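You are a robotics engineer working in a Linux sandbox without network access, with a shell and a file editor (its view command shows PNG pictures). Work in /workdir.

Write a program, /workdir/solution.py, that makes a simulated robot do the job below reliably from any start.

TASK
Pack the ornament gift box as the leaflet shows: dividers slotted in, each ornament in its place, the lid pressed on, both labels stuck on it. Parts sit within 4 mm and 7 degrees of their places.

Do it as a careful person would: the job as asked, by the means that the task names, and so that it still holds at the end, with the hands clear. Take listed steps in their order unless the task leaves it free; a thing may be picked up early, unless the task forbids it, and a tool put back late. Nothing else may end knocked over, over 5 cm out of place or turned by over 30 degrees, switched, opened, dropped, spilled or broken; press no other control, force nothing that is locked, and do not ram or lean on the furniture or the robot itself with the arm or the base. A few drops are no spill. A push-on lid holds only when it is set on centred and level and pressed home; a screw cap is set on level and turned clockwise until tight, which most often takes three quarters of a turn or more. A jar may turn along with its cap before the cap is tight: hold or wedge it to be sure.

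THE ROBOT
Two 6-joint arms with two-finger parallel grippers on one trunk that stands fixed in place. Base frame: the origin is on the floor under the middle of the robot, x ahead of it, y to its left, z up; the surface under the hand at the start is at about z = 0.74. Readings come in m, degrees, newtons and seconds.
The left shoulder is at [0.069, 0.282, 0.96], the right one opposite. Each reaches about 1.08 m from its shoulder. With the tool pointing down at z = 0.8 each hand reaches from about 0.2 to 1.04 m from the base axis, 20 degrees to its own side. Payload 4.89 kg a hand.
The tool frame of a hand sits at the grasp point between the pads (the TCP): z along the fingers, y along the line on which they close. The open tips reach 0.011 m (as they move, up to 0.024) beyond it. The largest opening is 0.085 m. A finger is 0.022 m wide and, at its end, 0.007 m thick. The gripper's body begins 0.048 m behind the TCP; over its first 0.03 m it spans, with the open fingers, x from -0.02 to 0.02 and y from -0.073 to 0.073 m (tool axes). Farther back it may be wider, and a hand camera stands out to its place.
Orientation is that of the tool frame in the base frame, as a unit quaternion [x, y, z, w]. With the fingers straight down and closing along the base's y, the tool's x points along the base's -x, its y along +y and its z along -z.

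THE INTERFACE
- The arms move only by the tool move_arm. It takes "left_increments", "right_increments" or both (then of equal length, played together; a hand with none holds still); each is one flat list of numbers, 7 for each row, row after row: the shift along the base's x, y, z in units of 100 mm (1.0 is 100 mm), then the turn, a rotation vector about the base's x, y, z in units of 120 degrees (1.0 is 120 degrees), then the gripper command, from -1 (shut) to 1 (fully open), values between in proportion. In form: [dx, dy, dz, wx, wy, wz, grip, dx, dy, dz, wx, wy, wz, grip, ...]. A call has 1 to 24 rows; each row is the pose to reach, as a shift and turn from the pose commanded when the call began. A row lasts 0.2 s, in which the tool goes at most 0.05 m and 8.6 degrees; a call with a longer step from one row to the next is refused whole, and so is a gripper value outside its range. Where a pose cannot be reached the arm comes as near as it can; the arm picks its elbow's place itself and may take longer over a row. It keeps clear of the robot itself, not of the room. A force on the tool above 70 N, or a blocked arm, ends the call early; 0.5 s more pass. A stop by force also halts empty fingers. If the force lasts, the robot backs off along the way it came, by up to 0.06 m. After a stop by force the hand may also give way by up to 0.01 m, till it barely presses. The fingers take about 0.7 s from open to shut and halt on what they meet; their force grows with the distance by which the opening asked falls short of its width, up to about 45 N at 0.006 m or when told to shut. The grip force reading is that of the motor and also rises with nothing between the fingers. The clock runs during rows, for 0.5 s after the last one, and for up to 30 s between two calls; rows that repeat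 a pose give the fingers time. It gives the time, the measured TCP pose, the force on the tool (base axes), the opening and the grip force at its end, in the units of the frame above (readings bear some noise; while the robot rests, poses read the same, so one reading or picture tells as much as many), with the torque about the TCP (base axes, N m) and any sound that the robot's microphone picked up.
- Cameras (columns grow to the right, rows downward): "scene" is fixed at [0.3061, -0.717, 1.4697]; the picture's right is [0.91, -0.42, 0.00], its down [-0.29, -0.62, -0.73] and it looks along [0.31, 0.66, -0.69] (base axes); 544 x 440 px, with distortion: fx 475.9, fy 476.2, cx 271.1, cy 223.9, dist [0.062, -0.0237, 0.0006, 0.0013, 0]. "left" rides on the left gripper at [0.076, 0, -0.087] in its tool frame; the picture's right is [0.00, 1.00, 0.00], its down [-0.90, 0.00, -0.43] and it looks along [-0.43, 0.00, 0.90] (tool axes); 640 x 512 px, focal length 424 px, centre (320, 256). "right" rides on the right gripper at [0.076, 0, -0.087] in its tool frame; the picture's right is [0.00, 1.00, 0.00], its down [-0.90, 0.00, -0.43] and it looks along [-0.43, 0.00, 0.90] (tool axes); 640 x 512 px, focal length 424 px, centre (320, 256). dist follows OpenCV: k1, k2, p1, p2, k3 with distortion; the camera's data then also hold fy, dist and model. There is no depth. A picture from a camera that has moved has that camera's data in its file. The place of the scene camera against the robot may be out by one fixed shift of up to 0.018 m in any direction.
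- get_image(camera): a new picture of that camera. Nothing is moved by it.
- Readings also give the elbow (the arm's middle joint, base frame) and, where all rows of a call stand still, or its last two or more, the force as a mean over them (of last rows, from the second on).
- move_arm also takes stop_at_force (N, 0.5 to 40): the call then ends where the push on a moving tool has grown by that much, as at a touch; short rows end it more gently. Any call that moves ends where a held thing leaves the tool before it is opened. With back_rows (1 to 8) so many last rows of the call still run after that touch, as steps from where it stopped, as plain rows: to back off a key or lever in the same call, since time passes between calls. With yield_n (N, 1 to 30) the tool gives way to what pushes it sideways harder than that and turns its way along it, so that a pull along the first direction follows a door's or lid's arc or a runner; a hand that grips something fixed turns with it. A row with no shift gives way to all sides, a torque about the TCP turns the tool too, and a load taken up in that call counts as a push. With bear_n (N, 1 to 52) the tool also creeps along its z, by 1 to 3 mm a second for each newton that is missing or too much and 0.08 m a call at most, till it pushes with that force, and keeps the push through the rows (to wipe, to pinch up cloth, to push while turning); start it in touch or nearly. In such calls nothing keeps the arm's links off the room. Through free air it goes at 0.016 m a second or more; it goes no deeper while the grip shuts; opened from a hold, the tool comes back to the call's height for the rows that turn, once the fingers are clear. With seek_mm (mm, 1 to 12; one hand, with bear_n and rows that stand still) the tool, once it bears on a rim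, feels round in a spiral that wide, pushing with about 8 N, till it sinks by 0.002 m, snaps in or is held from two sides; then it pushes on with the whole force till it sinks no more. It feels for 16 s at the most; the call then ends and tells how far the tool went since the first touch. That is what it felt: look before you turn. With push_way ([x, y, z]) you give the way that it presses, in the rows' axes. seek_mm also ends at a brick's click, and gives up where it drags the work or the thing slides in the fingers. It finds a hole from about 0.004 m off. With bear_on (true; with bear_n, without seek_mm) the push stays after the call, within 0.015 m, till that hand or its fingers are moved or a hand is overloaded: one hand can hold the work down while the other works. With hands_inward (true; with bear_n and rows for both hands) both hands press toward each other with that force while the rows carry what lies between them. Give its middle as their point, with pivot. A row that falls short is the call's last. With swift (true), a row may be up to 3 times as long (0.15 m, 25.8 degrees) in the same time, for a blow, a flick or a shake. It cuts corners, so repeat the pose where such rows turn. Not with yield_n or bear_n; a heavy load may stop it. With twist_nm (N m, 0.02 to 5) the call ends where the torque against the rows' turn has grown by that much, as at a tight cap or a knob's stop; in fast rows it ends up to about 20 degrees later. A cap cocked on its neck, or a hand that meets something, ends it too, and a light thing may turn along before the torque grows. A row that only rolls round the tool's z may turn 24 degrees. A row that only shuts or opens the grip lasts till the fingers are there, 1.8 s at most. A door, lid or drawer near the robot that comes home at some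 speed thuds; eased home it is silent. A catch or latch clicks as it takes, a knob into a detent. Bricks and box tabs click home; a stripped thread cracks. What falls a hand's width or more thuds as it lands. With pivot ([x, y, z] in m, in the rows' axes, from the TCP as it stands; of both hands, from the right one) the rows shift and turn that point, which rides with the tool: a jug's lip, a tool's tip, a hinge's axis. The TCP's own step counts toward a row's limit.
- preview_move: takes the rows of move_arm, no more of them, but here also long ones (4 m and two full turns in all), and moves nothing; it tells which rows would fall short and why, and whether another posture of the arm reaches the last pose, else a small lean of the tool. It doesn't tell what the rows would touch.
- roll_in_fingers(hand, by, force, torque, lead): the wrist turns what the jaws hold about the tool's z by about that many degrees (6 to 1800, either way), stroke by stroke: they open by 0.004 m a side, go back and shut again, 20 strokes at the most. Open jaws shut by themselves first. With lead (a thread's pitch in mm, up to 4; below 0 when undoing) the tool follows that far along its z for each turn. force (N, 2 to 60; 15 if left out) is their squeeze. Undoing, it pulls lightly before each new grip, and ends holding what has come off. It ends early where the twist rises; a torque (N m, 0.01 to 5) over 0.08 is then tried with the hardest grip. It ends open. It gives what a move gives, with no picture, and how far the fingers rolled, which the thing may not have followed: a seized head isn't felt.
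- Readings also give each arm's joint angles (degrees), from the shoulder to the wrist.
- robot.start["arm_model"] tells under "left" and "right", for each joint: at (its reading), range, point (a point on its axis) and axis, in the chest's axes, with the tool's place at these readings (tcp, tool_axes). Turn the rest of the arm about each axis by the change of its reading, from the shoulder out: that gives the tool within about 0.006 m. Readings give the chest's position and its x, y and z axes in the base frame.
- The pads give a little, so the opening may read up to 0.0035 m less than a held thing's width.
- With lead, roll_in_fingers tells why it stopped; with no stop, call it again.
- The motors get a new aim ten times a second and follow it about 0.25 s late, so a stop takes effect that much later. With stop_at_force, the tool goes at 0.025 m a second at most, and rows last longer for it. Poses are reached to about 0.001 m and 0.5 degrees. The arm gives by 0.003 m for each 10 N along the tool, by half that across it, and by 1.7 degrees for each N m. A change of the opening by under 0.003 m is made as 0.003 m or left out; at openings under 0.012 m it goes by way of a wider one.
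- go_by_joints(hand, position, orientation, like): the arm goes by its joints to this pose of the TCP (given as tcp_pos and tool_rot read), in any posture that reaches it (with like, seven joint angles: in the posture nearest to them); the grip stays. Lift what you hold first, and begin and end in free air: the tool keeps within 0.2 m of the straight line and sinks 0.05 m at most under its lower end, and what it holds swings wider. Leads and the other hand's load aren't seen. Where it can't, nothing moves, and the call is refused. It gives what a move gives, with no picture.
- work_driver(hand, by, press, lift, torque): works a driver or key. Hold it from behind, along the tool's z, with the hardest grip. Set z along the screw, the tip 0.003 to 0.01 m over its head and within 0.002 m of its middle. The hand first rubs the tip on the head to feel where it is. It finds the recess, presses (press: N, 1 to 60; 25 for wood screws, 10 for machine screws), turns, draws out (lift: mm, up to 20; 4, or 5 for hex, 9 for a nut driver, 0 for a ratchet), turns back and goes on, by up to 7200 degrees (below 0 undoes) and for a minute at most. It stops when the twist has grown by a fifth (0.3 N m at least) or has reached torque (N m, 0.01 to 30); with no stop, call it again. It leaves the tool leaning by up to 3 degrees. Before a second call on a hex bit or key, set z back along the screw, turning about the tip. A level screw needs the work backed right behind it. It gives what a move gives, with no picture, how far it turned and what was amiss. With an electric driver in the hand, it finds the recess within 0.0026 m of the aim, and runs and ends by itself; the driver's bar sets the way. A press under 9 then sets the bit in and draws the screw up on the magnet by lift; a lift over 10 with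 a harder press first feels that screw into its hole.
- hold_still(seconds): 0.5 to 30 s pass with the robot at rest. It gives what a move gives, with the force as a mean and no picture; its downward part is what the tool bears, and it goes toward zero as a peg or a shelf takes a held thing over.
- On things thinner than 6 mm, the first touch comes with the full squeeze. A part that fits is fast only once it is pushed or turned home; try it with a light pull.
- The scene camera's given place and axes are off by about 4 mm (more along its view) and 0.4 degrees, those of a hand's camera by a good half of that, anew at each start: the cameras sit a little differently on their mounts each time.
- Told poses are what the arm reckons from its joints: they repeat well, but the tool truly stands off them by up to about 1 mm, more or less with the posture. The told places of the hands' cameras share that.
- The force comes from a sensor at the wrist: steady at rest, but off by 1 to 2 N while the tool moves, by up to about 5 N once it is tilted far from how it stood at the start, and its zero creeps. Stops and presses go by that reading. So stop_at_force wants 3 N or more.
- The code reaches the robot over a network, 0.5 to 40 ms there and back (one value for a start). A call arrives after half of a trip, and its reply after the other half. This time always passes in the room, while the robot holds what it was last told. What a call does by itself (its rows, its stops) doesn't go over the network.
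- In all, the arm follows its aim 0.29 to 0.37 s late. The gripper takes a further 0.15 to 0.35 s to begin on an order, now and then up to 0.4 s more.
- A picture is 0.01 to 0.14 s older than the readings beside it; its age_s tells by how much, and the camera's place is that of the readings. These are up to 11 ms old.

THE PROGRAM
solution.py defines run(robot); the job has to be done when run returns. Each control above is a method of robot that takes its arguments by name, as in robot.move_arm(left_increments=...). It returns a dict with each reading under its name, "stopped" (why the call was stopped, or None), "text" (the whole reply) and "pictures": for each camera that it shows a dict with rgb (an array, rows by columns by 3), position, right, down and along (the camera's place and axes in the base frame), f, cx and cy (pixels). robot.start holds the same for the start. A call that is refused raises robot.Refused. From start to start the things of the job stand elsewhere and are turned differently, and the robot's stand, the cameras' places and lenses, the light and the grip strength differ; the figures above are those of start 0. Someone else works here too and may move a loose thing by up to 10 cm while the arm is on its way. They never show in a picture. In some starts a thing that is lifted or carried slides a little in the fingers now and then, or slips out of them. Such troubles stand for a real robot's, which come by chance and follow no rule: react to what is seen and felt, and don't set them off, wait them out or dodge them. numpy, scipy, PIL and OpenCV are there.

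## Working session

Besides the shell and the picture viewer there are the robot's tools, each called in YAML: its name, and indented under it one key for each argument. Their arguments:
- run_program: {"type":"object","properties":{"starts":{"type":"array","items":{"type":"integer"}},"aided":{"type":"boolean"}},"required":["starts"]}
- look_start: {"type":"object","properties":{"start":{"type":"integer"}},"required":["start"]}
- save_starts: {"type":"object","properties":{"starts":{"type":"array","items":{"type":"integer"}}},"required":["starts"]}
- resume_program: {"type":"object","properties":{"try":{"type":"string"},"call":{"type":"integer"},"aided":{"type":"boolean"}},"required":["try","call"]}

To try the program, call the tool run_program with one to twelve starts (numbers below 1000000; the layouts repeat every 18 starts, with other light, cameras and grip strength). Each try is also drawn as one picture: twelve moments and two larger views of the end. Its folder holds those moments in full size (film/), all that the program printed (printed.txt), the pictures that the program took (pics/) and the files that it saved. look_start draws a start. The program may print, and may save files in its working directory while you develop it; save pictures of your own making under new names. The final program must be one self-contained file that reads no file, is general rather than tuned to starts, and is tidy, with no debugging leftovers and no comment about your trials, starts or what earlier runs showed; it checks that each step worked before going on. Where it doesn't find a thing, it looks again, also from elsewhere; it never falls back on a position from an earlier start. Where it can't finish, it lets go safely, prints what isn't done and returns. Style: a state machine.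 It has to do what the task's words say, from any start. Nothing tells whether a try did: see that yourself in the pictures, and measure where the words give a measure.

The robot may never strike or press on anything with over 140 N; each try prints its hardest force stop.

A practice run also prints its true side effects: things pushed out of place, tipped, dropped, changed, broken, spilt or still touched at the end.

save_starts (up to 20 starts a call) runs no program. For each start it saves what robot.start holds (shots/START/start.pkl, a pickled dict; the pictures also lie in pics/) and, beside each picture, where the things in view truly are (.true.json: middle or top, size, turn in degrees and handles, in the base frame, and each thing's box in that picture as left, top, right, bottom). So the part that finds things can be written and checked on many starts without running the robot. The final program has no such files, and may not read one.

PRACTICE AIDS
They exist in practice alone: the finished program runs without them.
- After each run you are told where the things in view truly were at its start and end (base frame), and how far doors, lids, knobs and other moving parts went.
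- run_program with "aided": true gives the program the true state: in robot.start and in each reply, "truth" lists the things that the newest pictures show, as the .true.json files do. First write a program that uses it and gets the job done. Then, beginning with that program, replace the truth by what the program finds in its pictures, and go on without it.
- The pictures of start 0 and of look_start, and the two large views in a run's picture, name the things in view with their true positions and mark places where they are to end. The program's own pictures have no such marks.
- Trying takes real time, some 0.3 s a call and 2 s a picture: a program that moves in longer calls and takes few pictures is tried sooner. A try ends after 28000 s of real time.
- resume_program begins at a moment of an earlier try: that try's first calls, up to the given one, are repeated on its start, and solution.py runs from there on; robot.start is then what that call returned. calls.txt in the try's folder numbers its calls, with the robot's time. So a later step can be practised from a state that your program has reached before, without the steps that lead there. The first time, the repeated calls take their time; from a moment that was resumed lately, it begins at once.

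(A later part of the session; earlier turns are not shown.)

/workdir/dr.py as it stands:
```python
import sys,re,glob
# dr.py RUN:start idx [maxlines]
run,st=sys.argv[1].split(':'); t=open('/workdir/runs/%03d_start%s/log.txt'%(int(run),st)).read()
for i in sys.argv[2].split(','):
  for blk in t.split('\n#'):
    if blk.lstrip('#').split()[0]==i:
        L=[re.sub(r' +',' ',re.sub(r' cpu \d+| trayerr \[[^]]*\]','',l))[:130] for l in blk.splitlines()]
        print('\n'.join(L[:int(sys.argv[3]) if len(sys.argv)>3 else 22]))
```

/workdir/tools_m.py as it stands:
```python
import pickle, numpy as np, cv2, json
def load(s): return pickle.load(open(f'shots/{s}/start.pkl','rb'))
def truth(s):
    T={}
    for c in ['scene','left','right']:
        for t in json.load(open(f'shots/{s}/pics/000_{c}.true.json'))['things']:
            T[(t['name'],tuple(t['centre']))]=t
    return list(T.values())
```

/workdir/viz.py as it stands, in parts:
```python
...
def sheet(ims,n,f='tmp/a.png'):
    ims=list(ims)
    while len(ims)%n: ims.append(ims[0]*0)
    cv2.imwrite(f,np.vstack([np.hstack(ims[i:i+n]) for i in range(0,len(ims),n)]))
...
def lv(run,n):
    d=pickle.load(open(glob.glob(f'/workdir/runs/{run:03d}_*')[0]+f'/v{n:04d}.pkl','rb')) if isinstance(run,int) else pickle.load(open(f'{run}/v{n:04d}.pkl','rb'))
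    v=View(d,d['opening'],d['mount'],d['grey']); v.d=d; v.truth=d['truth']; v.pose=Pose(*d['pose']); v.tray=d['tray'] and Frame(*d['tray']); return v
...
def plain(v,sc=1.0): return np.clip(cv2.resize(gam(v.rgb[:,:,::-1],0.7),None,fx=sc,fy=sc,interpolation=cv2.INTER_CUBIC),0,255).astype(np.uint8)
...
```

run_program:
  starts: [46,19,20,21,22,23,26,27]
  aided: true

```text
start 46: the program ran to its end; ended at 438 s after 192 calls; force stops 0; side effects: none; picture: runs/088_start46/film.png
truly, at the start (base frame, m): large kraft tray middle [0.525, -0.004, 0.762], turned 124.0 degrees; long divider middle [0.814, 0.046, 0.764], turned -111.0 degrees; short divider middle [0.846, 0.034, 0.764], turned -111.0 degrees; short divider middle [0.878, 0.022, 0.764], turned -111.0 degrees; red bauble middle [0.514, 0.184, 0.76], turned -7.0 degrees; red bauble middle [0.738, -0.014, 0.76], turned 80.0 degrees; gold bauble middle [0.907, 0.21, 0.764], turned -176.0 degrees; gold bauble middle [0.729, 0.133, 0.76], turned 116.0 degrees; red yarn ball middle [0.849, 0.233, 0.76], turned 60.0 degrees; red yarn ball middle [1.006, 0.402, 0.756], turned 176.0 degrees; gilded pine cone middle [0.773, 0.37, 0.759], turned 180.0 degrees; gilded pine cone middle [0.773, 0.25, 0.759], turned 0.0 degrees; berry sprig middle [0.775, 0.462, 0.757], turned -170.0 degrees; cinnamon bundle middle [0.624, 0.433, 0.756], turned -2.0 degrees; berry sprig middle [1.003, 0.325, 0.754], turned -111.0 degrees; cinnamon bundle middle [0.926, 0.47, 0.752], turned -163.0 degrees
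truly, at the end (base frame, m): large kraft tray middle [0.524, -0.006, 0.762], turned 124.0 degrees; long divider middle [0.523, -0.006, 0.762], turned -56.0 degrees; short divider middle [0.491, 0.042, 0.762], turned -146.0 degrees; short divider middle [0.555, -0.054, 0.762], turned -145.0 degrees; red bauble middle [0.514, 0.184, 0.76], turned -7.0 degrees; red bauble middle [0.738, -0.014, 0.76], turned 80.0 degrees; gold bauble middle [0.729, 0.133, 0.76], turned 116.0 degrees; gilded pine cone middle [0.773, 0.25, 0.759], turned 0.0 degrees; striped price label middle [0.615, -0.238, 0.78], turned 23.0 degrees; plain caution label middle [0.639, -0.297, 0.78], turned 23.0 degrees; clear rosette lid middle [0.84, -0.296, 0.766], turned -88.0 degrees
The box is packed.
calls 192 pics 46 t 437.8

start 19: the program ran to its end; ended at 804 s after 241 calls; force stops 0; side effects: none; picture: runs/088_start19/film.png
truly, at the start (base frame, m): large kraft tray middle [0.718, -0.04, 0.762], turned -91.0 degrees; long divider middle [0.84, -0.054, 0.764], turned -100.0 degrees; short divider middle [0.874, -0.06, 0.764], turned -100.0 degrees; short divider middle [0.907, -0.066, 0.764], turned -100.0 degrees; red bauble middle [0.585, 0.425, 0.76], turned -40.0 degrees; red bauble middle [0.57, 0.105, 0.76], turned -2.0 degrees; gold bauble middle [0.462, 0.294, 0.76], turned -93.0 degrees; gold bauble middle [0.675, 0.185, 0.764], turned -102.0 degrees; red yarn ball middle [0.593, -0.073, 0.756], turned -86.0 degrees; red yarn ball middle [0.571, 0.207, 0.756], turned 78.0 degrees; gilded pine cone middle [0.773, 0.32, 0.759], turned 180.0 degrees; gilded pine cone middle [0.773, 0.2, 0.759], turned 0.0 degrees; berry sprig middle [0.856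, 0.285, 0.758], turned 148.0 degrees; cinnamon bundle middle [0.903, 0.152, 0.756], turned -95.0 degrees; berry sprig middle [1.008, 0.29, 0.754], turned 35.0 degrees; cinnamon bundle middle [0.813, 0.462, 0.752], turned 32.0 degrees
truly, at the end (base frame, m): large kraft tray middle [0.717, -0.038, 0.762], turned -91.0 degrees; long divider middle [0.717, -0.038, 0.762], turned -91.0 degrees; short divider middle [0.869, -0.043, 0.768], turned -102.0 degrees; short divider middle [0.888, -0.045, 0.764], turned -101.0 degrees; red bauble middle [0.585, 0.425, 0.76], turned -40.0 degrees; red bauble middle [0.57, 0.105, 0.76], turned -2.0 degrees; gold bauble middle [0.462, 0.294, 0.76], turned -93.0 degrees; gold bauble middle [0.675, 0.185, 0.764], turned -102.0 degrees; red yarn ball middle [0.593, -0.073, 0.756], turned -86.0 degrees; red yarn ball middle [0.571, 0.207, 0.756], turned 78.0 degrees; gilded pine cone middle [0.773, 0.32, 0.759], turned 180.0 degrees; gilded pine cone middle [0.773, 0.2, 0.759], turned 0.0 degrees; berry sprig middle [0.856, 0.285, 0.758], turned 148.0 degrees; cinnamon bundle middle [0.903, 0.152, 0.756], turned -95.0 degrees; berry sprig middle [1.008, 0.29, 0.754], turned 35.0 degrees; cinnamon bundle middle [0.813, 0.462, 0.752], turned 32.0 degrees
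Not done: the first short divider (the fingers met something on the way down); the second short divider (not begun)
calls 241 pics 69 t 803.7

start 20: the program ran to its end; ended at 585 s after 201 calls; force stops 0; side effects: none; picture: runs/088_start20/film.png
truly, at the start (base frame, m): large kraft tray middle [0.46, 0.019, 0.762], turned 175.0 degrees; long divider middle [0.673, -0.016, 0.764], turned -73.0 degrees; short divider middle [0.705, -0.006, 0.764], turned -73.0 degrees; short divider middle [0.738, 0.003, 0.764], turned -73.0 degrees; red bauble middle [0.395, 0.298, 0.76], turned -24.0 degrees; red bauble middle [0.645, 0.492, 0.756], turned 125.0 degrees; gold bauble middle [0.338, 0.161, 0.76], turned -31.0 degrees; gold bauble middle [0.508, 0.212, 0.764], turned 23.0 degrees; red yarn ball middle [0.727, 0.388, 0.76], turned 85.0 degrees; red yarn ball middle [0.717, 0.463, 0.756], turned 27.0 degrees; gilded pine cone middle [0.623, 0.37, 0.759], turned 180.0 degrees; gilded pine cone middle [0.623, 0.25, 0.759], turned 0.0 degrees; berry sprig middle [0.812, 0.305, 0.754], turned -7.0 degrees; cinnamon bundle middle [0.437, 0.448, 0.752], turned -158.0 degrees; berry sprig middle [0.678, 0.248, 0.758], turned 0.0 degrees; cinnamon bundle middle [0.741, 0.188, 0.756], turned 81.0 degrees
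truly, at the end (base frame, m): large kraft tray middle [0.494, 0.085, 0.762], turned 176.0 degrees; long divider middle [0.673, -0.016, 0.764], turned -73.0 degrees; short divider middle [0.705, -0.006, 0.764], turned -73.0 degrees; short divider middle [0.738, 0.003, 0.764], turned -73.0 degrees; red bauble middle [0.395, 0.298, 0.76], turned -24.0 degrees; red bauble middle [0.645, 0.492, 0.756], turned 125.0 degrees; gold bauble middle [0.338, 0.161, 0.76], turned -31.0 degrees; gold bauble middle [0.508, 0.212, 0.764], turned 23.0 degrees; red yarn ball middle [0.727, 0.388, 0.76], turned 85.0 degrees; red yarn ball middle [0.717, 0.463, 0.756], turned 27.0 degrees; gilded pine cone middle [0.623, 0.37, 0.759], turned 180.0 degrees; gilded pine cone middle [0.623, 0.25, 0.759], turned 0.0 degrees; berry sprig middle [0.812, 0.305, 0.754], turned -7.0 degrees; cinnamon bundle middle [0.437, 0.448, 0.752], turned -158.0 degrees; berry sprig middle [0.678, 0.248, 0.758], turned 0.0 degrees; cinnamon bundle middle [0.741, 0.188, 0.756], turned 81.0 degrees
Not done: looking over the table (the tray is not to be seen); the long divider (not begun); the first short divider (not begun); the second short divider (not begun)
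calls 201 pics 66 t 585.2

start 21: the program ran to its end; ended at 437 s after 187 calls; force stops 0; side effects: none; picture: runs/088_start21/film.png
truly, at the start (base frame, m): large kraft tray middle [0.437, -0.062, 0.762], turned 95.0 degrees; long divider middle [0.659, -0.07, 0.764], turned -90.0 degrees; short divider middle [0.693, -0.07, 0.764], turned -90.0 degrees; short divider middle [0.727, -0.07, 0.764], turned -90.0 degrees; red bauble middle [0.377, 0.151, 0.76], turned 170.0 degrees; red bauble middle [0.598, 0.032, 0.76], turned -106.0 degrees; gold bauble middle [0.73, 0.046, 0.76], turned -179.0 degrees; gold bauble middle [0.74, 0.16, 0.764], turned 3.0 degrees; red yarn ball middle [0.427, 0.336, 0.756], turned -38.0 degrees; red yarn ball middle [0.718, 0.253, 0.76], turned -147.0 degrees; gilded pine cone middle [0.623, 0.32, 0.759], turned 180.0 degrees; gilded pine cone middle [0.623, 0.2, 0.759], turned 0.0 degrees; berry sprig middle [0.654, 0.407, 0.757], turned -150.0 degrees; cinnamon bundle middle [0.79, 0.402, 0.754], turned 58.0 degrees; berry sprig middle [0.524, 0.389, 0.758], turned -22.0 degrees; cinnamon bundle middle [0.876, 0.25, 0.752], turned -34.0 degrees
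truly, at the end (base frame, m): large kraft tray middle [0.433, -0.061, 0.762], turned 95.0 degrees; long divider middle [0.433, -0.061, 0.762], turned -85.0 degrees; short divider middle [0.428, -0.004, 0.762], turned -176.0 degrees; short divider middle [0.437, -0.118, 0.762], turned -175.0 degrees; red bauble middle [0.377, 0.151, 0.76], turned 170.0 degrees; red bauble middle [0.598, 0.032, 0.76], turned -106.0 degrees; gold bauble middle [0.73, 0.046, 0.76], turned -179.0 degrees; gold bauble middle [0.74, 0.16, 0.764], turned 3.0 degrees; red yarn ball middle [0.427, 0.336, 0.756], turned -38.0 degrees; red yarn ball middle [0.718, 0.253, 0.76], turned -147.0 degrees; gilded pine cone middle [0.623, 0.32, 0.759], turned 180.0 degrees; gilded pine cone middle [0.623, 0.2, 0.759], turned 0.0 degrees; berry sprig middle [0.654, 0.407, 0.757], turned -150.0 degrees; cinnamon bundle middle [0.79, 0.402, 0.754], turned 58.0 degrees; berry sprig middle [0.524, 0.389, 0.758], turned -22.0 degrees; cinnamon bundle middle [0.876, 0.25, 0.752], turned -34.0 degrees
The box is packed.
calls 187 pics 44 t 436.6

start 22: the program ran to its end; ended at 466 s after 196 calls; force stops 0; side effects: none; picture: runs/088_start22/film.png
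truly, at the start (base frame, m): large kraft tray middle [0.58, -0.016, 0.762], turned -130.0 degrees; long divider middle [0.894, -0.064, 0.764], turned -90.0 degrees; short divider middle [0.928, -0.064, 0.764], turned -90.0 degrees; short divider middle [0.962, -0.063, 0.764], turned -90.0 degrees; red bauble middle [0.552, 0.286, 0.76], turned 63.0 degrees; red bauble middle [0.726, 0.196, 0.764], turned 8.0 degrees; gold bauble middle [0.784, 0.003, 0.76], turned 159.0 degrees; gold bauble middle [0.81, 0.098, 0.76], turned -7.0 degrees; red yarn ball middle [0.557, 0.189, 0.756], turned -68.0 degrees; red yarn ball middle [0.729, 0.391, 0.76], turned 122.0 degrees; gilded pine cone middle [0.815, 0.37, 0.759], turned 178.0 degrees; gilded pine cone middle [0.811, 0.25, 0.759], turned -2.0 degrees; berry sprig middle [0.638, 0.401, 0.757], turned 46.0 degrees; cinnamon bundle middle [1.117, 0.329, 0.752], turned -97.0 degrees; berry sprig middle [1.03, 0.251, 0.754], turned 27.0 degrees; cinnamon bundle middle [0.913, 0.184, 0.756], turned -153.0 degrees
truly, at the end (base frame, m): large kraft tray middle [0.58, -0.017, 0.762], turned -130.0 degrees; long divider middle [0.581, -0.016, 0.762], turned -130.0 degrees; short divider middle [0.617, 0.028, 0.762], turned 141.0 degrees; short divider middle [0.544, -0.06, 0.762], turned -40.0 degrees; red bauble middle [0.552, 0.286, 0.76], turned 63.0 degrees; red bauble middle [0.726, 0.196, 0.764], turned 8.0 degrees; gold bauble middle [0.784, 0.003, 0.76], turned 159.0 degrees; gold bauble middle [0.81, 0.098, 0.76], turned -7.0 degrees; red yarn ball middle [0.557, 0.189, 0.756], turned -68.0 degrees; red yarn ball middle [0.729, 0.391, 0.76], turned 122.0 degrees; gilded pine cone middle [0.815, 0.37, 0.759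], turned 178.0 degrees; gilded pine cone middle [0.811, 0.25, 0.759], turned -2.0 degrees; berry sprig middle [0.638, 0.401, 0.757], turned 46.0 degrees; cinnamon bundle middle [1.117, 0.329, 0.752], turned -97.0 degrees; berry sprig middle [1.03, 0.251, 0.754], turned 27.0 degrees; cinnamon bundle middle [0.913, 0.184, 0.756], turned -153.0 degrees
The box is packed.
calls 196 pics 46 t 466.2

start 23: the program ran to its end; ended at 443 s after 189 calls; force stops 0; side effects: none; picture: runs/088_start23/film.png
truly, at the start (base frame, m): large kraft tray middle [0.637, -0.036, 0.762], turned 127.0 degrees; long divider middle [0.893, -0.009, 0.764], turned -87.0 degrees; short divider middle [0.927, -0.008, 0.764], turned -87.0 degrees; short divider middle [0.961, -0.006, 0.764], turned -87.0 degrees; red bauble middle [0.562, 0.324, 0.76], turned 161.0 degrees; red bauble middle [0.641, 0.254, 0.76], turned -29.0 degrees; gold bauble middle [0.687, 0.143, 0.764], turned 26.0 degrees; gold bauble middle [0.807, 0.116, 0.76], turned 96.0 degrees; red yarn ball middle [0.701, 0.41, 0.756], turned -96.0 degrees; red yarn ball middle [0.803, 0.25, 0.76], turned -25.0 degrees; gilded pine cone middle [0.824, 0.315, 0.759], turned 179.0 degrees; gilded pine cone middle [0.822, 0.195, 0.759], turned -1.0 degrees; berry sprig middle [1.027, 0.331, 0.754], turned -158.0 degrees; cinnamon bundle middle [0.794, 0.458, 0.752], turned -140.0 degrees; berry sprig middle [0.823, -0.094, 0.754], turned 157.0 degrees; cinnamon bundle middle [0.919, 0.284, 0.756], turned -152.0 degrees
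truly, at the end (base frame, m): large kraft tray middle [0.635, -0.035, 0.762], turned 128.0 degrees; long divider middle [0.636, -0.036, 0.762], turned 128.0 degrees; short divider middle [0.601, 0.009, 0.762], turned 37.0 degrees; short divider middle [0.671, -0.081, 0.762], turned 38.0 degrees; red bauble middle [0.562, 0.324, 0.76], turned 161.0 degrees; red bauble middle [0.641, 0.254, 0.76], turned -29.0 degrees; gold bauble middle [0.687, 0.143, 0.764], turned 26.0 degrees; gold bauble middle [0.807, 0.116, 0.76], turned 96.0 degrees; red yarn ball middle [0.701, 0.41, 0.756], turned -96.0 degrees; red yarn ball middle [0.803, 0.25, 0.76], turned -25.0 degrees; gilded pine cone middle [0.824, 0.315, 0.759], turned 179.0 degrees; gilded pine cone middle [0.822, 0.195, 0.759], turned -1.0 degrees; berry sprig middle [1.027, 0.331, 0.754], turned -158.0 degrees; cinnamon bundle middle [0.794, 0.458, 0.752], turned -140.0 degrees; berry sprig middle [0.823, -0.094, 0.754], turned 157.0 degrees; cinnamon bundle middle [0.919, 0.284, 0.756], turned -152.0 degrees
The box is packed.
calls 189 pics 43 t 443.2

start 26: the program ran to its end; ended at 469 s after 199 calls; force stops 0; side effects: none; picture: runs/088_start26/film.png
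truly, at the start (base frame, m): large kraft tray middle [0.662, -0.011, 0.762], turned 5.0 degrees; long divider middle [0.829, -0.058, 0.764], turned -79.0 degrees; short divider middle [0.862, -0.052, 0.764], turned -79.0 degrees; short divider middle [0.896, -0.045, 0.764], turned -79.0 degrees; red bauble middle [0.995, 0.304, 0.76], turned -84.0 degrees; red bauble middle [0.746, 0.421, 0.76], turned -143.0 degrees; gold bauble middle [0.46, 0.214, 0.76], turned 66.0 degrees; gold bauble middle [0.592, 0.231, 0.76], turned 51.0 degrees; red yarn ball middle [0.892, 0.118, 0.756], turned -155.0 degrees; red yarn ball middle [0.488, 0.34, 0.756], turned -113.0 degrees; gilded pine cone middle [0.773, 0.32, 0.759], turned 180.0 degrees; gilded pine cone middle [0.773, 0.2, 0.759], turned 0.0 degrees; berry sprig middle [0.828, 0.324, 0.758], turned 0.0 degrees; cinnamon bundle middle [1.004, 0.39, 0.752], turned 144.0 degrees; berry sprig middle [0.573, 0.432, 0.754], turned -12.0 degrees; cinnamon bundle middle [0.917, 0.214, 0.756], turned 178.0 degrees
truly, at the end (base frame, m): large kraft tray middle [0.662, -0.014, 0.762], turned 6.0 degrees; long divider middle [0.662, -0.014, 0.762], turned -174.0 degrees; short divider middle [0.72, -0.009, 0.762], turned -84.0 degrees; short divider middle [0.605, -0.019, 0.762], turned 95.0 degrees; red bauble middle [0.995, 0.304, 0.76], turned -84.0 degrees; red bauble middle [0.746, 0.421, 0.76], turned -143.0 degrees; gold bauble middle [0.592, 0.231, 0.76], turned 51.0 degrees; red yarn ball middle [0.892, 0.118, 0.756], turned -155.0 degrees; gilded pine cone middle [0.773, 0.32, 0.759], turned 180.0 degrees; gilded pine cone middle [0.773, 0.2, 0.759], turned 0.0 degrees; berry sprig middle [0.828, 0.324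, 0.758], turned 0.0 degrees; cinnamon bundle middle [1.004, 0.39, 0.752], turned 144.0 degrees; berry sprig middle [0.573, 0.432, 0.754], turned -12.0 degrees; cinnamon bundle middle [0.917, 0.214, 0.756], turned 178.0 degrees; striped price label middle [0.526, -0.178, 0.78], turned 39.0 degrees; plain caution label middle [0.567, -0.228, 0.78], turned 39.0 degrees
The box is packed.
calls 199 pics 43 t 468.7

start 27: the program ran to its end; ended at 428 s after 186 calls; force stops 0; side effects: none; picture: runs/088_start27/film.png
truly, at the start (base frame, m): large kraft tray middle [0.579, -0.052, 0.762], turned 3.0 degrees; long divider middle [0.774, -0.123, 0.764], turned -108.0 degrees; short divider middle [0.806, -0.133, 0.764], turned -108.0 degrees; short divider middle [0.839, -0.143, 0.764], turned -108.0 degrees; red bauble middle [0.586, 0.366, 0.764], turned -52.0 degrees; red bauble middle [0.85, 0.432, 0.76], turned -161.0 degrees; gold bauble middle [0.624, 0.152, 0.76], turned 83.0 degrees; gold bauble middle [0.496, 0.169, 0.76], turned -129.0 degrees; red yarn ball middle [0.748, 0.091, 0.756], turned -80.0 degrees; red yarn ball middle [0.589, 0.167, 0.76], turned -90.0 degrees; gilded pine cone middle [0.723, 0.32, 0.759], turned 180.0 degrees; gilded pine cone middle [0.723, 0.2, 0.759], turned 0.0 degrees; berry sprig middle [0.914, 0.316, 0.754], turned -24.0 degrees; cinnamon bundle middle [0.787, 0.323, 0.756], turned -74.0 degrees; berry sprig middle [0.778, 0.198, 0.758], turned 0.0 degrees; cinnamon bundle middle [0.837, 0.197, 0.756], turned -90.0 degrees
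truly, at the end (base frame, m): large kraft tray middle [0.58, -0.05, 0.762], turned 3.0 degrees; long divider middle [0.582, -0.05, 0.762], turned -177.0 degrees; short divider middle [0.639, -0.048, 0.762], turned -88.0 degrees; short divider middle [0.524, -0.053, 0.762], turned -87.0 degrees; red bauble middle [0.586, 0.366, 0.764], turned -52.0 degrees; red bauble middle [0.85, 0.432, 0.76], turned -161.0 degrees; gold bauble middle [0.624, 0.152, 0.76], turned 83.0 degrees; gold bauble middle [0.496, 0.169, 0.76], turned -129.0 degrees; red yarn ball middle [0.748, 0.091, 0.756], turned -80.0 degrees; gilded pine cone middle [0.723, 0.32, 0.759], turned 180.0 degrees; gilded pine cone middle [0.723, 0.2, 0.759], turned 0.0 degrees; berry sprig middle [0.914, 0.316, 0.754], turned -24.0 degrees; cinnamon bundle middle [0.787, 0.323, 0.756], turned -74.0 degrees; berry sprig middle [0.778, 0.198, 0.758], turned 0.0 degrees; cinnamon bundle middle [0.837, 0.197, 0.756], turned -90.0 degrees; striped price label middle [0.624, -0.242, 0.78], turned -38.0 degrees
The box is packed.
calls 186 pics 43 t 427.8
```

```bash
cd /workdir; head -60 runs/088_start20/log.txt; ls runs/088_start20/*.pkl | head -80 | xargs -n1 basename | tr '\n' ' '
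```

```text
#0 looking over the table  @0 t=0
   find>check @17 cpu 25
looking over the table: the tray is not to be seen
   recover>find @30 cpu 0
   find>find @49 cpu 50
   find>find @68 cpu 74
   find>find @87 cpu 108
   find>find @106 cpu 143
   find>find @125 cpu 221
   find>find @144 cpu 229
   find>find @163 cpu 230
   find>find @182 cpu 267
   find>find @201 cpu 310
Not done: looking over the table (the tray is not to be seen); the long divider (not begun); the first short divider (not begun); the second short divider (not begun)
calls 201 pics 66 t 585.2
v0004.pkl v0007.pkl v0009.pkl v0012.pkl v0014.pkl v0016.pkl v0019.pkl v0021.pkl v0024.pkl v0026.pkl v0028.pkl v0030.pkl v0036.pkl v0039.pkl v0041.pkl v0044.pkl v0046.pkl v0048.pkl v0055.pkl v0058.pkl v0060.pkl v0063.pkl v0065.pkl v0067.pkl v0074.pkl v0077.pkl v0079.pkl v0082.pkl v0084.pkl v0086.pkl v0093.pkl v0096.pkl v0098.pkl v0101.pkl v0103.pkl v0105.pkl v0112.pkl v0115.pkl v0117.pkl v0120.pkl v0122.pkl v0124.pkl v0131.pkl v0134.pkl v0136.pkl v0139.pkl v0141.pkl v0143.pkl v0150.pkl v0153.pkl v0155.pkl v0158.pkl v0160.pkl v0162.pkl v0169.pkl v0172.pkl v0174.pkl v0177.pkl v0179.pkl v0181.pkl v0188.pkl v0191.pkl v0193.pkl v0196.pkl v0198.pkl v0200.pkl 
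```

```bash
cd /workdir && python3 dr.py 088:19 2 70; cat viz.py; cat off.py
```

```text
2 the first short divider @90 t=216
 find>pick @92
the first short divider: test drop 0.20
 recover>find @103
 find>search @112 LOOSE p-0 r-0 z98 e82.0 t81
 search>find @132
 find>pick @136 LOOSE p-0 r-82 z18 e0.4 t81
 pick>make_room @136
 make_room>find @141
 find>pick @149 LOOSE p-0 r-82 z18 e1.4 t82
 pick>make_room @149
 make_room>find @154
 find>pick @162 LOOSE p-0 r-81 z18 e1.8 t82
 pick>make_room @162
 make_room>find @167
 find>pick @175 LOOSE p-0 r-82 z18 e1.3 t83
 pick>make_room @175
 make_room>find @180
 find>pick @189 LOOSE p0 r-81 z19 e2.2 t82
the first short divider: the fingers met something on the way down
 recover>find @196
 find>pick @204 LOOSE p0 r81 z19 e1.1 t81
the first short divider: the fingers met something on the way down
 recover>find @211
 find>pick @220 LOOSE p-1 r-84 z18 e1.1 t84
 pick>make_room @220
 make_room>find @225
 find>pick @234 LOOSE p-0 r-83 z18 e1.7 t84
 pick>make_room @234
 make_room>find @240
Not done: the first short divider (the fingers met something on the way down); the second short divider (not begun)
calls 241 pics 69 t 803.7
from core import *
from geo import lp,gam
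def overlay(v,O,f,measure=None,sc=1.5):
    measure=measure or measure_edges
    m=measure(v,O,f); e=misfit(v,O,f,m)
    im=np.clip(cv2.resize(gam(v.rgb[:,:,::-1],0.7)*(0.6+0.4*v.clear[...,None]),None,fx=sc,fy=sc,interpolation=cv2.INTER_CUBIC),0,255).astype(np.uint8)
    px,_,_,seen=O.in_view(v,f.pos,f.axes)
    for p in px[seen]: cv2.circle(im,tuple(((p+.5)*sc-.5).round().astype(int)),1,(255,0,0),-1)
    for p,x in zip(m[1],e): cv2.circle(im,tuple(((p+.5)*sc-.5).round().astype(int)),1,(0,255,0) if abs(x)<.8 else (0,0,255),-1)
    return im
def sheet(ims,n,f='tmp/a.png'):
    ims=list(ims)
    while len(ims)%n: ims.append(ims[0]*0)
    cv2.imwrite(f,np.vstack([np.hstack(ims[i:i+n]) for i in range(0,len(ims),n)]))
import pickle,glob
np.set_printoptions(precision=3,suppress=True,linewidth=200)
def lv(run,n):
    d=pickle.load(open(glob.glob(f'/workdir/runs/{run:03d}_*')[0]+f'/v{n:04d}.pkl','rb')) if isinstance(run,int) else pickle.load(open(f'{run}/v{n:04d}.pkl','rb'))
    v=View(d,d['opening'],d['mount'],d['grey']); v.d=d; v.truth=d['truth']; v.pose=Pose(*d['pose']); v.tray=d['tray'] and Frame(*d['tray']); return v
def ttray(v):
    t=[x for x in v.truth or [] if 'kraft tray' in x['name']]
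    return t and Frame(at_height(t[0]['centre'],RIM),v.tray.yaw+wrap(t[0]['yaw']-v.tray.yaw,180))
def plain(v,sc=1.0): return np.clip(cv2.resize(gam(v.rgb[:,:,::-1],0.7),None,fx=sc,fy=sc,interpolation=cv2.INTER_CUBIC),0,255).astype(np.uint8)
def dots(im,v,pts,col=(0,255,0),sc=1.0,r=1):
    for p in v.project(np.atleast_2d(pts)): cv2.circle(im,tuple(((p+.5)*sc-.5).round().astype(int)),r,col,-1)
    return im
from viz import *
import tools_m
KIND={'red bauble':'red','gold bauble':'gold','red yarn ball':'yarn','gilded pine cone':'cone','berry sprig':'sprig','cinnamon bundle':'cinnamon'}
class Fake:
    Refused=KeyError
    def preview_move(s,**k): return {"text":"every row is in reach"}
    def __init__(s,st=0): s.start=tools_m.load(st)
def bench(run,i):
    b=Bench(Fake()); d=pickle.load(open(f'{run}/state{i:02d}.pkl','rb')); d.pop('n')
    for n,(m,g,ask,p) in d.pop('arms').items(): a=b.arms[n]; a.mount,a.grey,a.asked=m,g,.085; a.pose=a.park
    b.arm=b.arms[d.pop('arm')]; b.racked=[r for r in RACK if r in d['racked']]; d.pop('racked'); b.__dict__.update(d)
    b.slotted=[(s.half,s.place_in_tray) for s in agenda(b)[1:min(i,4)]]
    return b
def worst(blocks,sph):
    if sph is None: return None
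    local = (sph[:, :3] - blocks[:, None, :3]) @ blocks[:, 3:12].reshape(-1, 3, 3)
    beyond = np.abs(local) - blocks[:, None, 12:15]
    d = np.linalg.norm(np.maximum(beyond, 0), axis=-1) + np.minimum(beyond.max(-1), 0)- blocks[:, 15:] - sph[:, 3]
    i,j=np.unravel_index(d.argmin(),d.shape); return round(d.min()*1000,1),'blk',blocks[i][[0,1,2,12,13,14,15]],'sph',j,sph[j]
```

```bash
cd /workdir && cat src/26_fixtures.py && cat > tmp/t1.py <<'EOF'
from viz import *
ims=[]
for n in (4,7,9,12,14,16,19,21,24,26,28,30,36,39,41,44,46,48):
    v=lv('runs/088_start20',n); im=plain(v,.5)
    t=[x for x in v.truth or [] if 'kraft tray' in x['name']]
    print(n,t and (np.round(t[0]['centre'],3),t[0]['yaw']), v.tray)
    cv2.putText(im,str(n),(5,20),0,.7,(0,255,0),2); ims.append(im)
sheet(ims,6)
EOF
PYTHONPATH=. python3 tmp/t1.py
```

```text
# ------------------------------------------------------------------ seeing the larger things

DIVIDER_TOP = TABLE + 0.042                 # as it stands in the rack
DIVIDER_HEIGHT = 0.036
LID_TOP = TABLE + 0.030                     # as it lies on the table
DISPENSER_TOP = TABLE + 0.040
LEAFLET_RISE = np.array([0.164, 0.0, 0.266])
LABEL_ROWS = (0.032, -0.032)                # on the dispenser: the price label and the caution label
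LABEL_WIDTHS = (0.030, 0.025)
RACK = [(0.108, -0.034), (0.078, 0.0), (0.078, 0.034)]   # half length and place of each divider


def divider_edges(half, y=0.0):
    edges = [Edge(a, b, REDDER) for a, b, _ in sides(half, 0.0015, 0.0, (0.0, y))]
    for side in (1, -1):
        face = [(side * x, y - side * 0.0015, z) for x, z in (
            (-half, 0), (-half, -DIVIDER_HEIGHT), (-0.06, -DIVIDER_HEIGHT),
            (0.06, -DIVIDER_HEIGHT), (half, -DIVIDER_HEIGHT), (half, 0))]
        edges += [Edge(face[k], face[k + 1], WARMER, (0, -side, 0)) for k in (0, 1, 3, 4)]
    return edges


def rack_outline(slots):
    """The rack with these dividers in it, as it stands out from the table."""
    edges = [Edge(a, b, WARMER) for a, b, _ in sides(0.053, 0.044, -0.032)]
    for half, y in slots:
        edges += divider_edges(half, y)[4:]
        for first, last in ((-half, -0.06), (0.06, half)):
            edges += [Edge((first, y - 0.0015, 0), (last, y - 0.0015, 0), WARMER, (0, 1, 0)),
                      Edge((last, y + 0.0015, 0), (first, y + 0.0015, 0), WARMER, (0, -1, 0))]
    return Outline(edges, 0.011)


TRAY_SHAPE = ([Edge(a, b, WARMER, -out) for a, b, out in sides(0.112, 0.082, 0.0)]
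              + [Edge(a, b, WARMER, out) for a, b, out in sides(0.112, 0.082, TABLE - RIM)])
TRAY_ROUGH = Outline(TRAY_SHAPE, 0.016)
TRAY_FINE = Outline(TRAY_SHAPE[:4]
                    + [Edge(a, b, LIGHTER, out) for a, b, out in sides(0.112, 0.082, 0.0)]
                    + [Edge(a, b, -LIGHTER, -out) for a, b, out in sides(0.109, 0.079, 0.0)])
LID = Lines([Edge(a, b, LIGHTER) for a, b, _ in sides(0.1133, 0.0833, 0.0)])
DISPENSER_EDGES = [Edge(a, b, np.array([0.0, 1.0, -1.0])) for a, b, _ in sides(0.0255, 0.0595, 0.0)]
DISPENSER = Outline(DISPENSER_EDGES, 0.004)
LABEL_ENDS = [[Edge(a, b, REDDER) for a, b, out in sides(0.0112, width / 2, 0.0, (-0.0384, y)) if out[0] < 1]
              for y, width in zip(LABEL_ROWS, LABEL_WIDTHS)]
LEAFLET = Outline([Edge((0, 0.21, 0), (0, -0.21, 0), LIGHTER),
                   Edge((0, -0.21, 0), LEAFLET_RISE * 0.7 + (0, -0.21, 0), LIGHTER),
                   Edge(LEAFLET_RISE * 0.7 + (0, 0.21, 0), (0, 0.21, 0), LIGHTER)], 0.015)
TABLE_END = Outline([Edge((0.42, 0, 0), (0.95, 0, 0), WARMER)], 0.01)


def scan(views, outline, spots, yaws, step):
    """Searches coarsely for an outline, and then finely: its score and frame."""
    _, frame = search_outline(views, outline, spots, yaws, step)
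    return home_in(views, outline, frame, 1.5 * step, yaws[1] - yaws[0] if len(yaws) > 1 else 0.0, 0.001)


def on_kraft(views, spots):
    """Those of the spots at which some view shows kraft card."""
    masks = [cv2.blur(view.colours["kraft"].astype(np.float32), (15, 15)) > 0.3 for view in views]
    return spots[np.any([v.lookup(m & v.clear, v.project(spots)) for v, m in zip(views, masks)], 0)]


def find_tray(views):
    spots = on_kraft(views, corners(np.arange(0.3, 0.9, 0.01), np.arange(-0.3, 0.3, 0.01), (RIM,)))
    return scan(views, TRAY_ROUGH, spots, np.arange(0, 180, 5), 0.01) if len(spots) else (0.0, None)


def find_rack(views, slots, tray):
    spots = on_kraft(views, corners(np.arange(0.45, 1.1, 0.007), np.arange(-0.3, 0.3, 0.007), (TABLE + 0.015,)))
    spots = spots[(np.abs(tray.local(spots))[:, :2] > (0.14, 0.11)).any(1)] + (DIVIDER_TOP - TABLE - 0.015) * UP
    return scan(views, rack_outline(slots), spots, np.arange(-170, 0, 6), 0.007) if len(spots) else (0.0, None)


def find_leaflet(views):
    spots = corners(np.arange(0.65, 1.15, 0.008), np.arange(-0.25, 0.25, 0.008), (TABLE,))
    return scan(views, LEAFLET, spots, span(6, 3), 0.008)


def find_left_wall(views):
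    """The y of the wall at the table's left end, from the table's free right end."""
    spots = corners((0.0,), np.arange(-0.75, -0.45, 0.003), (TABLE,))
    return search_outline(views, TABLE_END, spots, [0.0], 0.003)[1].pos[1] + 1.255


def find_dispenser(views):
    """The dispenser's score and frame; the labels stand out over its -x side."""
    patches = []
    for view in views:
        mask = cv2.morphologyEx((view.colours["lime"] & view.clear).astype(np.uint8), cv2.MORPH_OPEN, disc(5))
        _, labels, stats, _ = cv2.connectedComponentsWithStats(mask)
        for k in np.flatnonzero(stats[1:, cv2.CC_STAT_AREA] > 300) + 1:
            patches.append(view.on_level(np.argwhere(labels == k)[:, ::-1], DISPENSER_TOP))
    best = (0.0, None)
    for points in patches:
        (x, y), (width, depth), yaw = cv2.minAreaRect((points[:, :2] / MM).astype(np.float32))
        frame = Frame(np.array([x * MM, y * MM, DISPENSER_TOP]), yaw + 90 * (width > depth))
        best = max(best, home_in(views, DISPENSER, frame, 0.012, 6.0), key=lambda fit: fit[0])
    score, frame = best
    if frame is None:
        return best
    ends = Outline(LABEL_ENDS[0] + LABEL_ENDS[1], 0.003)
    return score, max((frame, frame.moved((0, 0, 180))), key=lambda way: ends.shows(views, way, 0.0015))


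def fit_lid(view, bow, z):
    """The lid under a bow, its top at that height: the share of its outline that agrees, and its frame."""
    spots = at_height(bow, z) + corners(span(0.004, 0.001), span(0.004, 0.001), (0.0,))
    _, frame = search_outline([view], LID, spots, span(90, 0.5), 0.001)
    return fit_outline([view], LID, home_in([view], LID, frame, 0.002, 1.0)[1])Traceback (most recent call last):
  File "/workdir/tmp/t1.py", line 1, in <module>
    from viz import *
  File "/workdir/viz.py", line 1, in <module>
    from core import *
  File "/workdir/core.py", line 9, in <module>
    import cv2
ModuleNotFoundError: No module named 'cv2'
```

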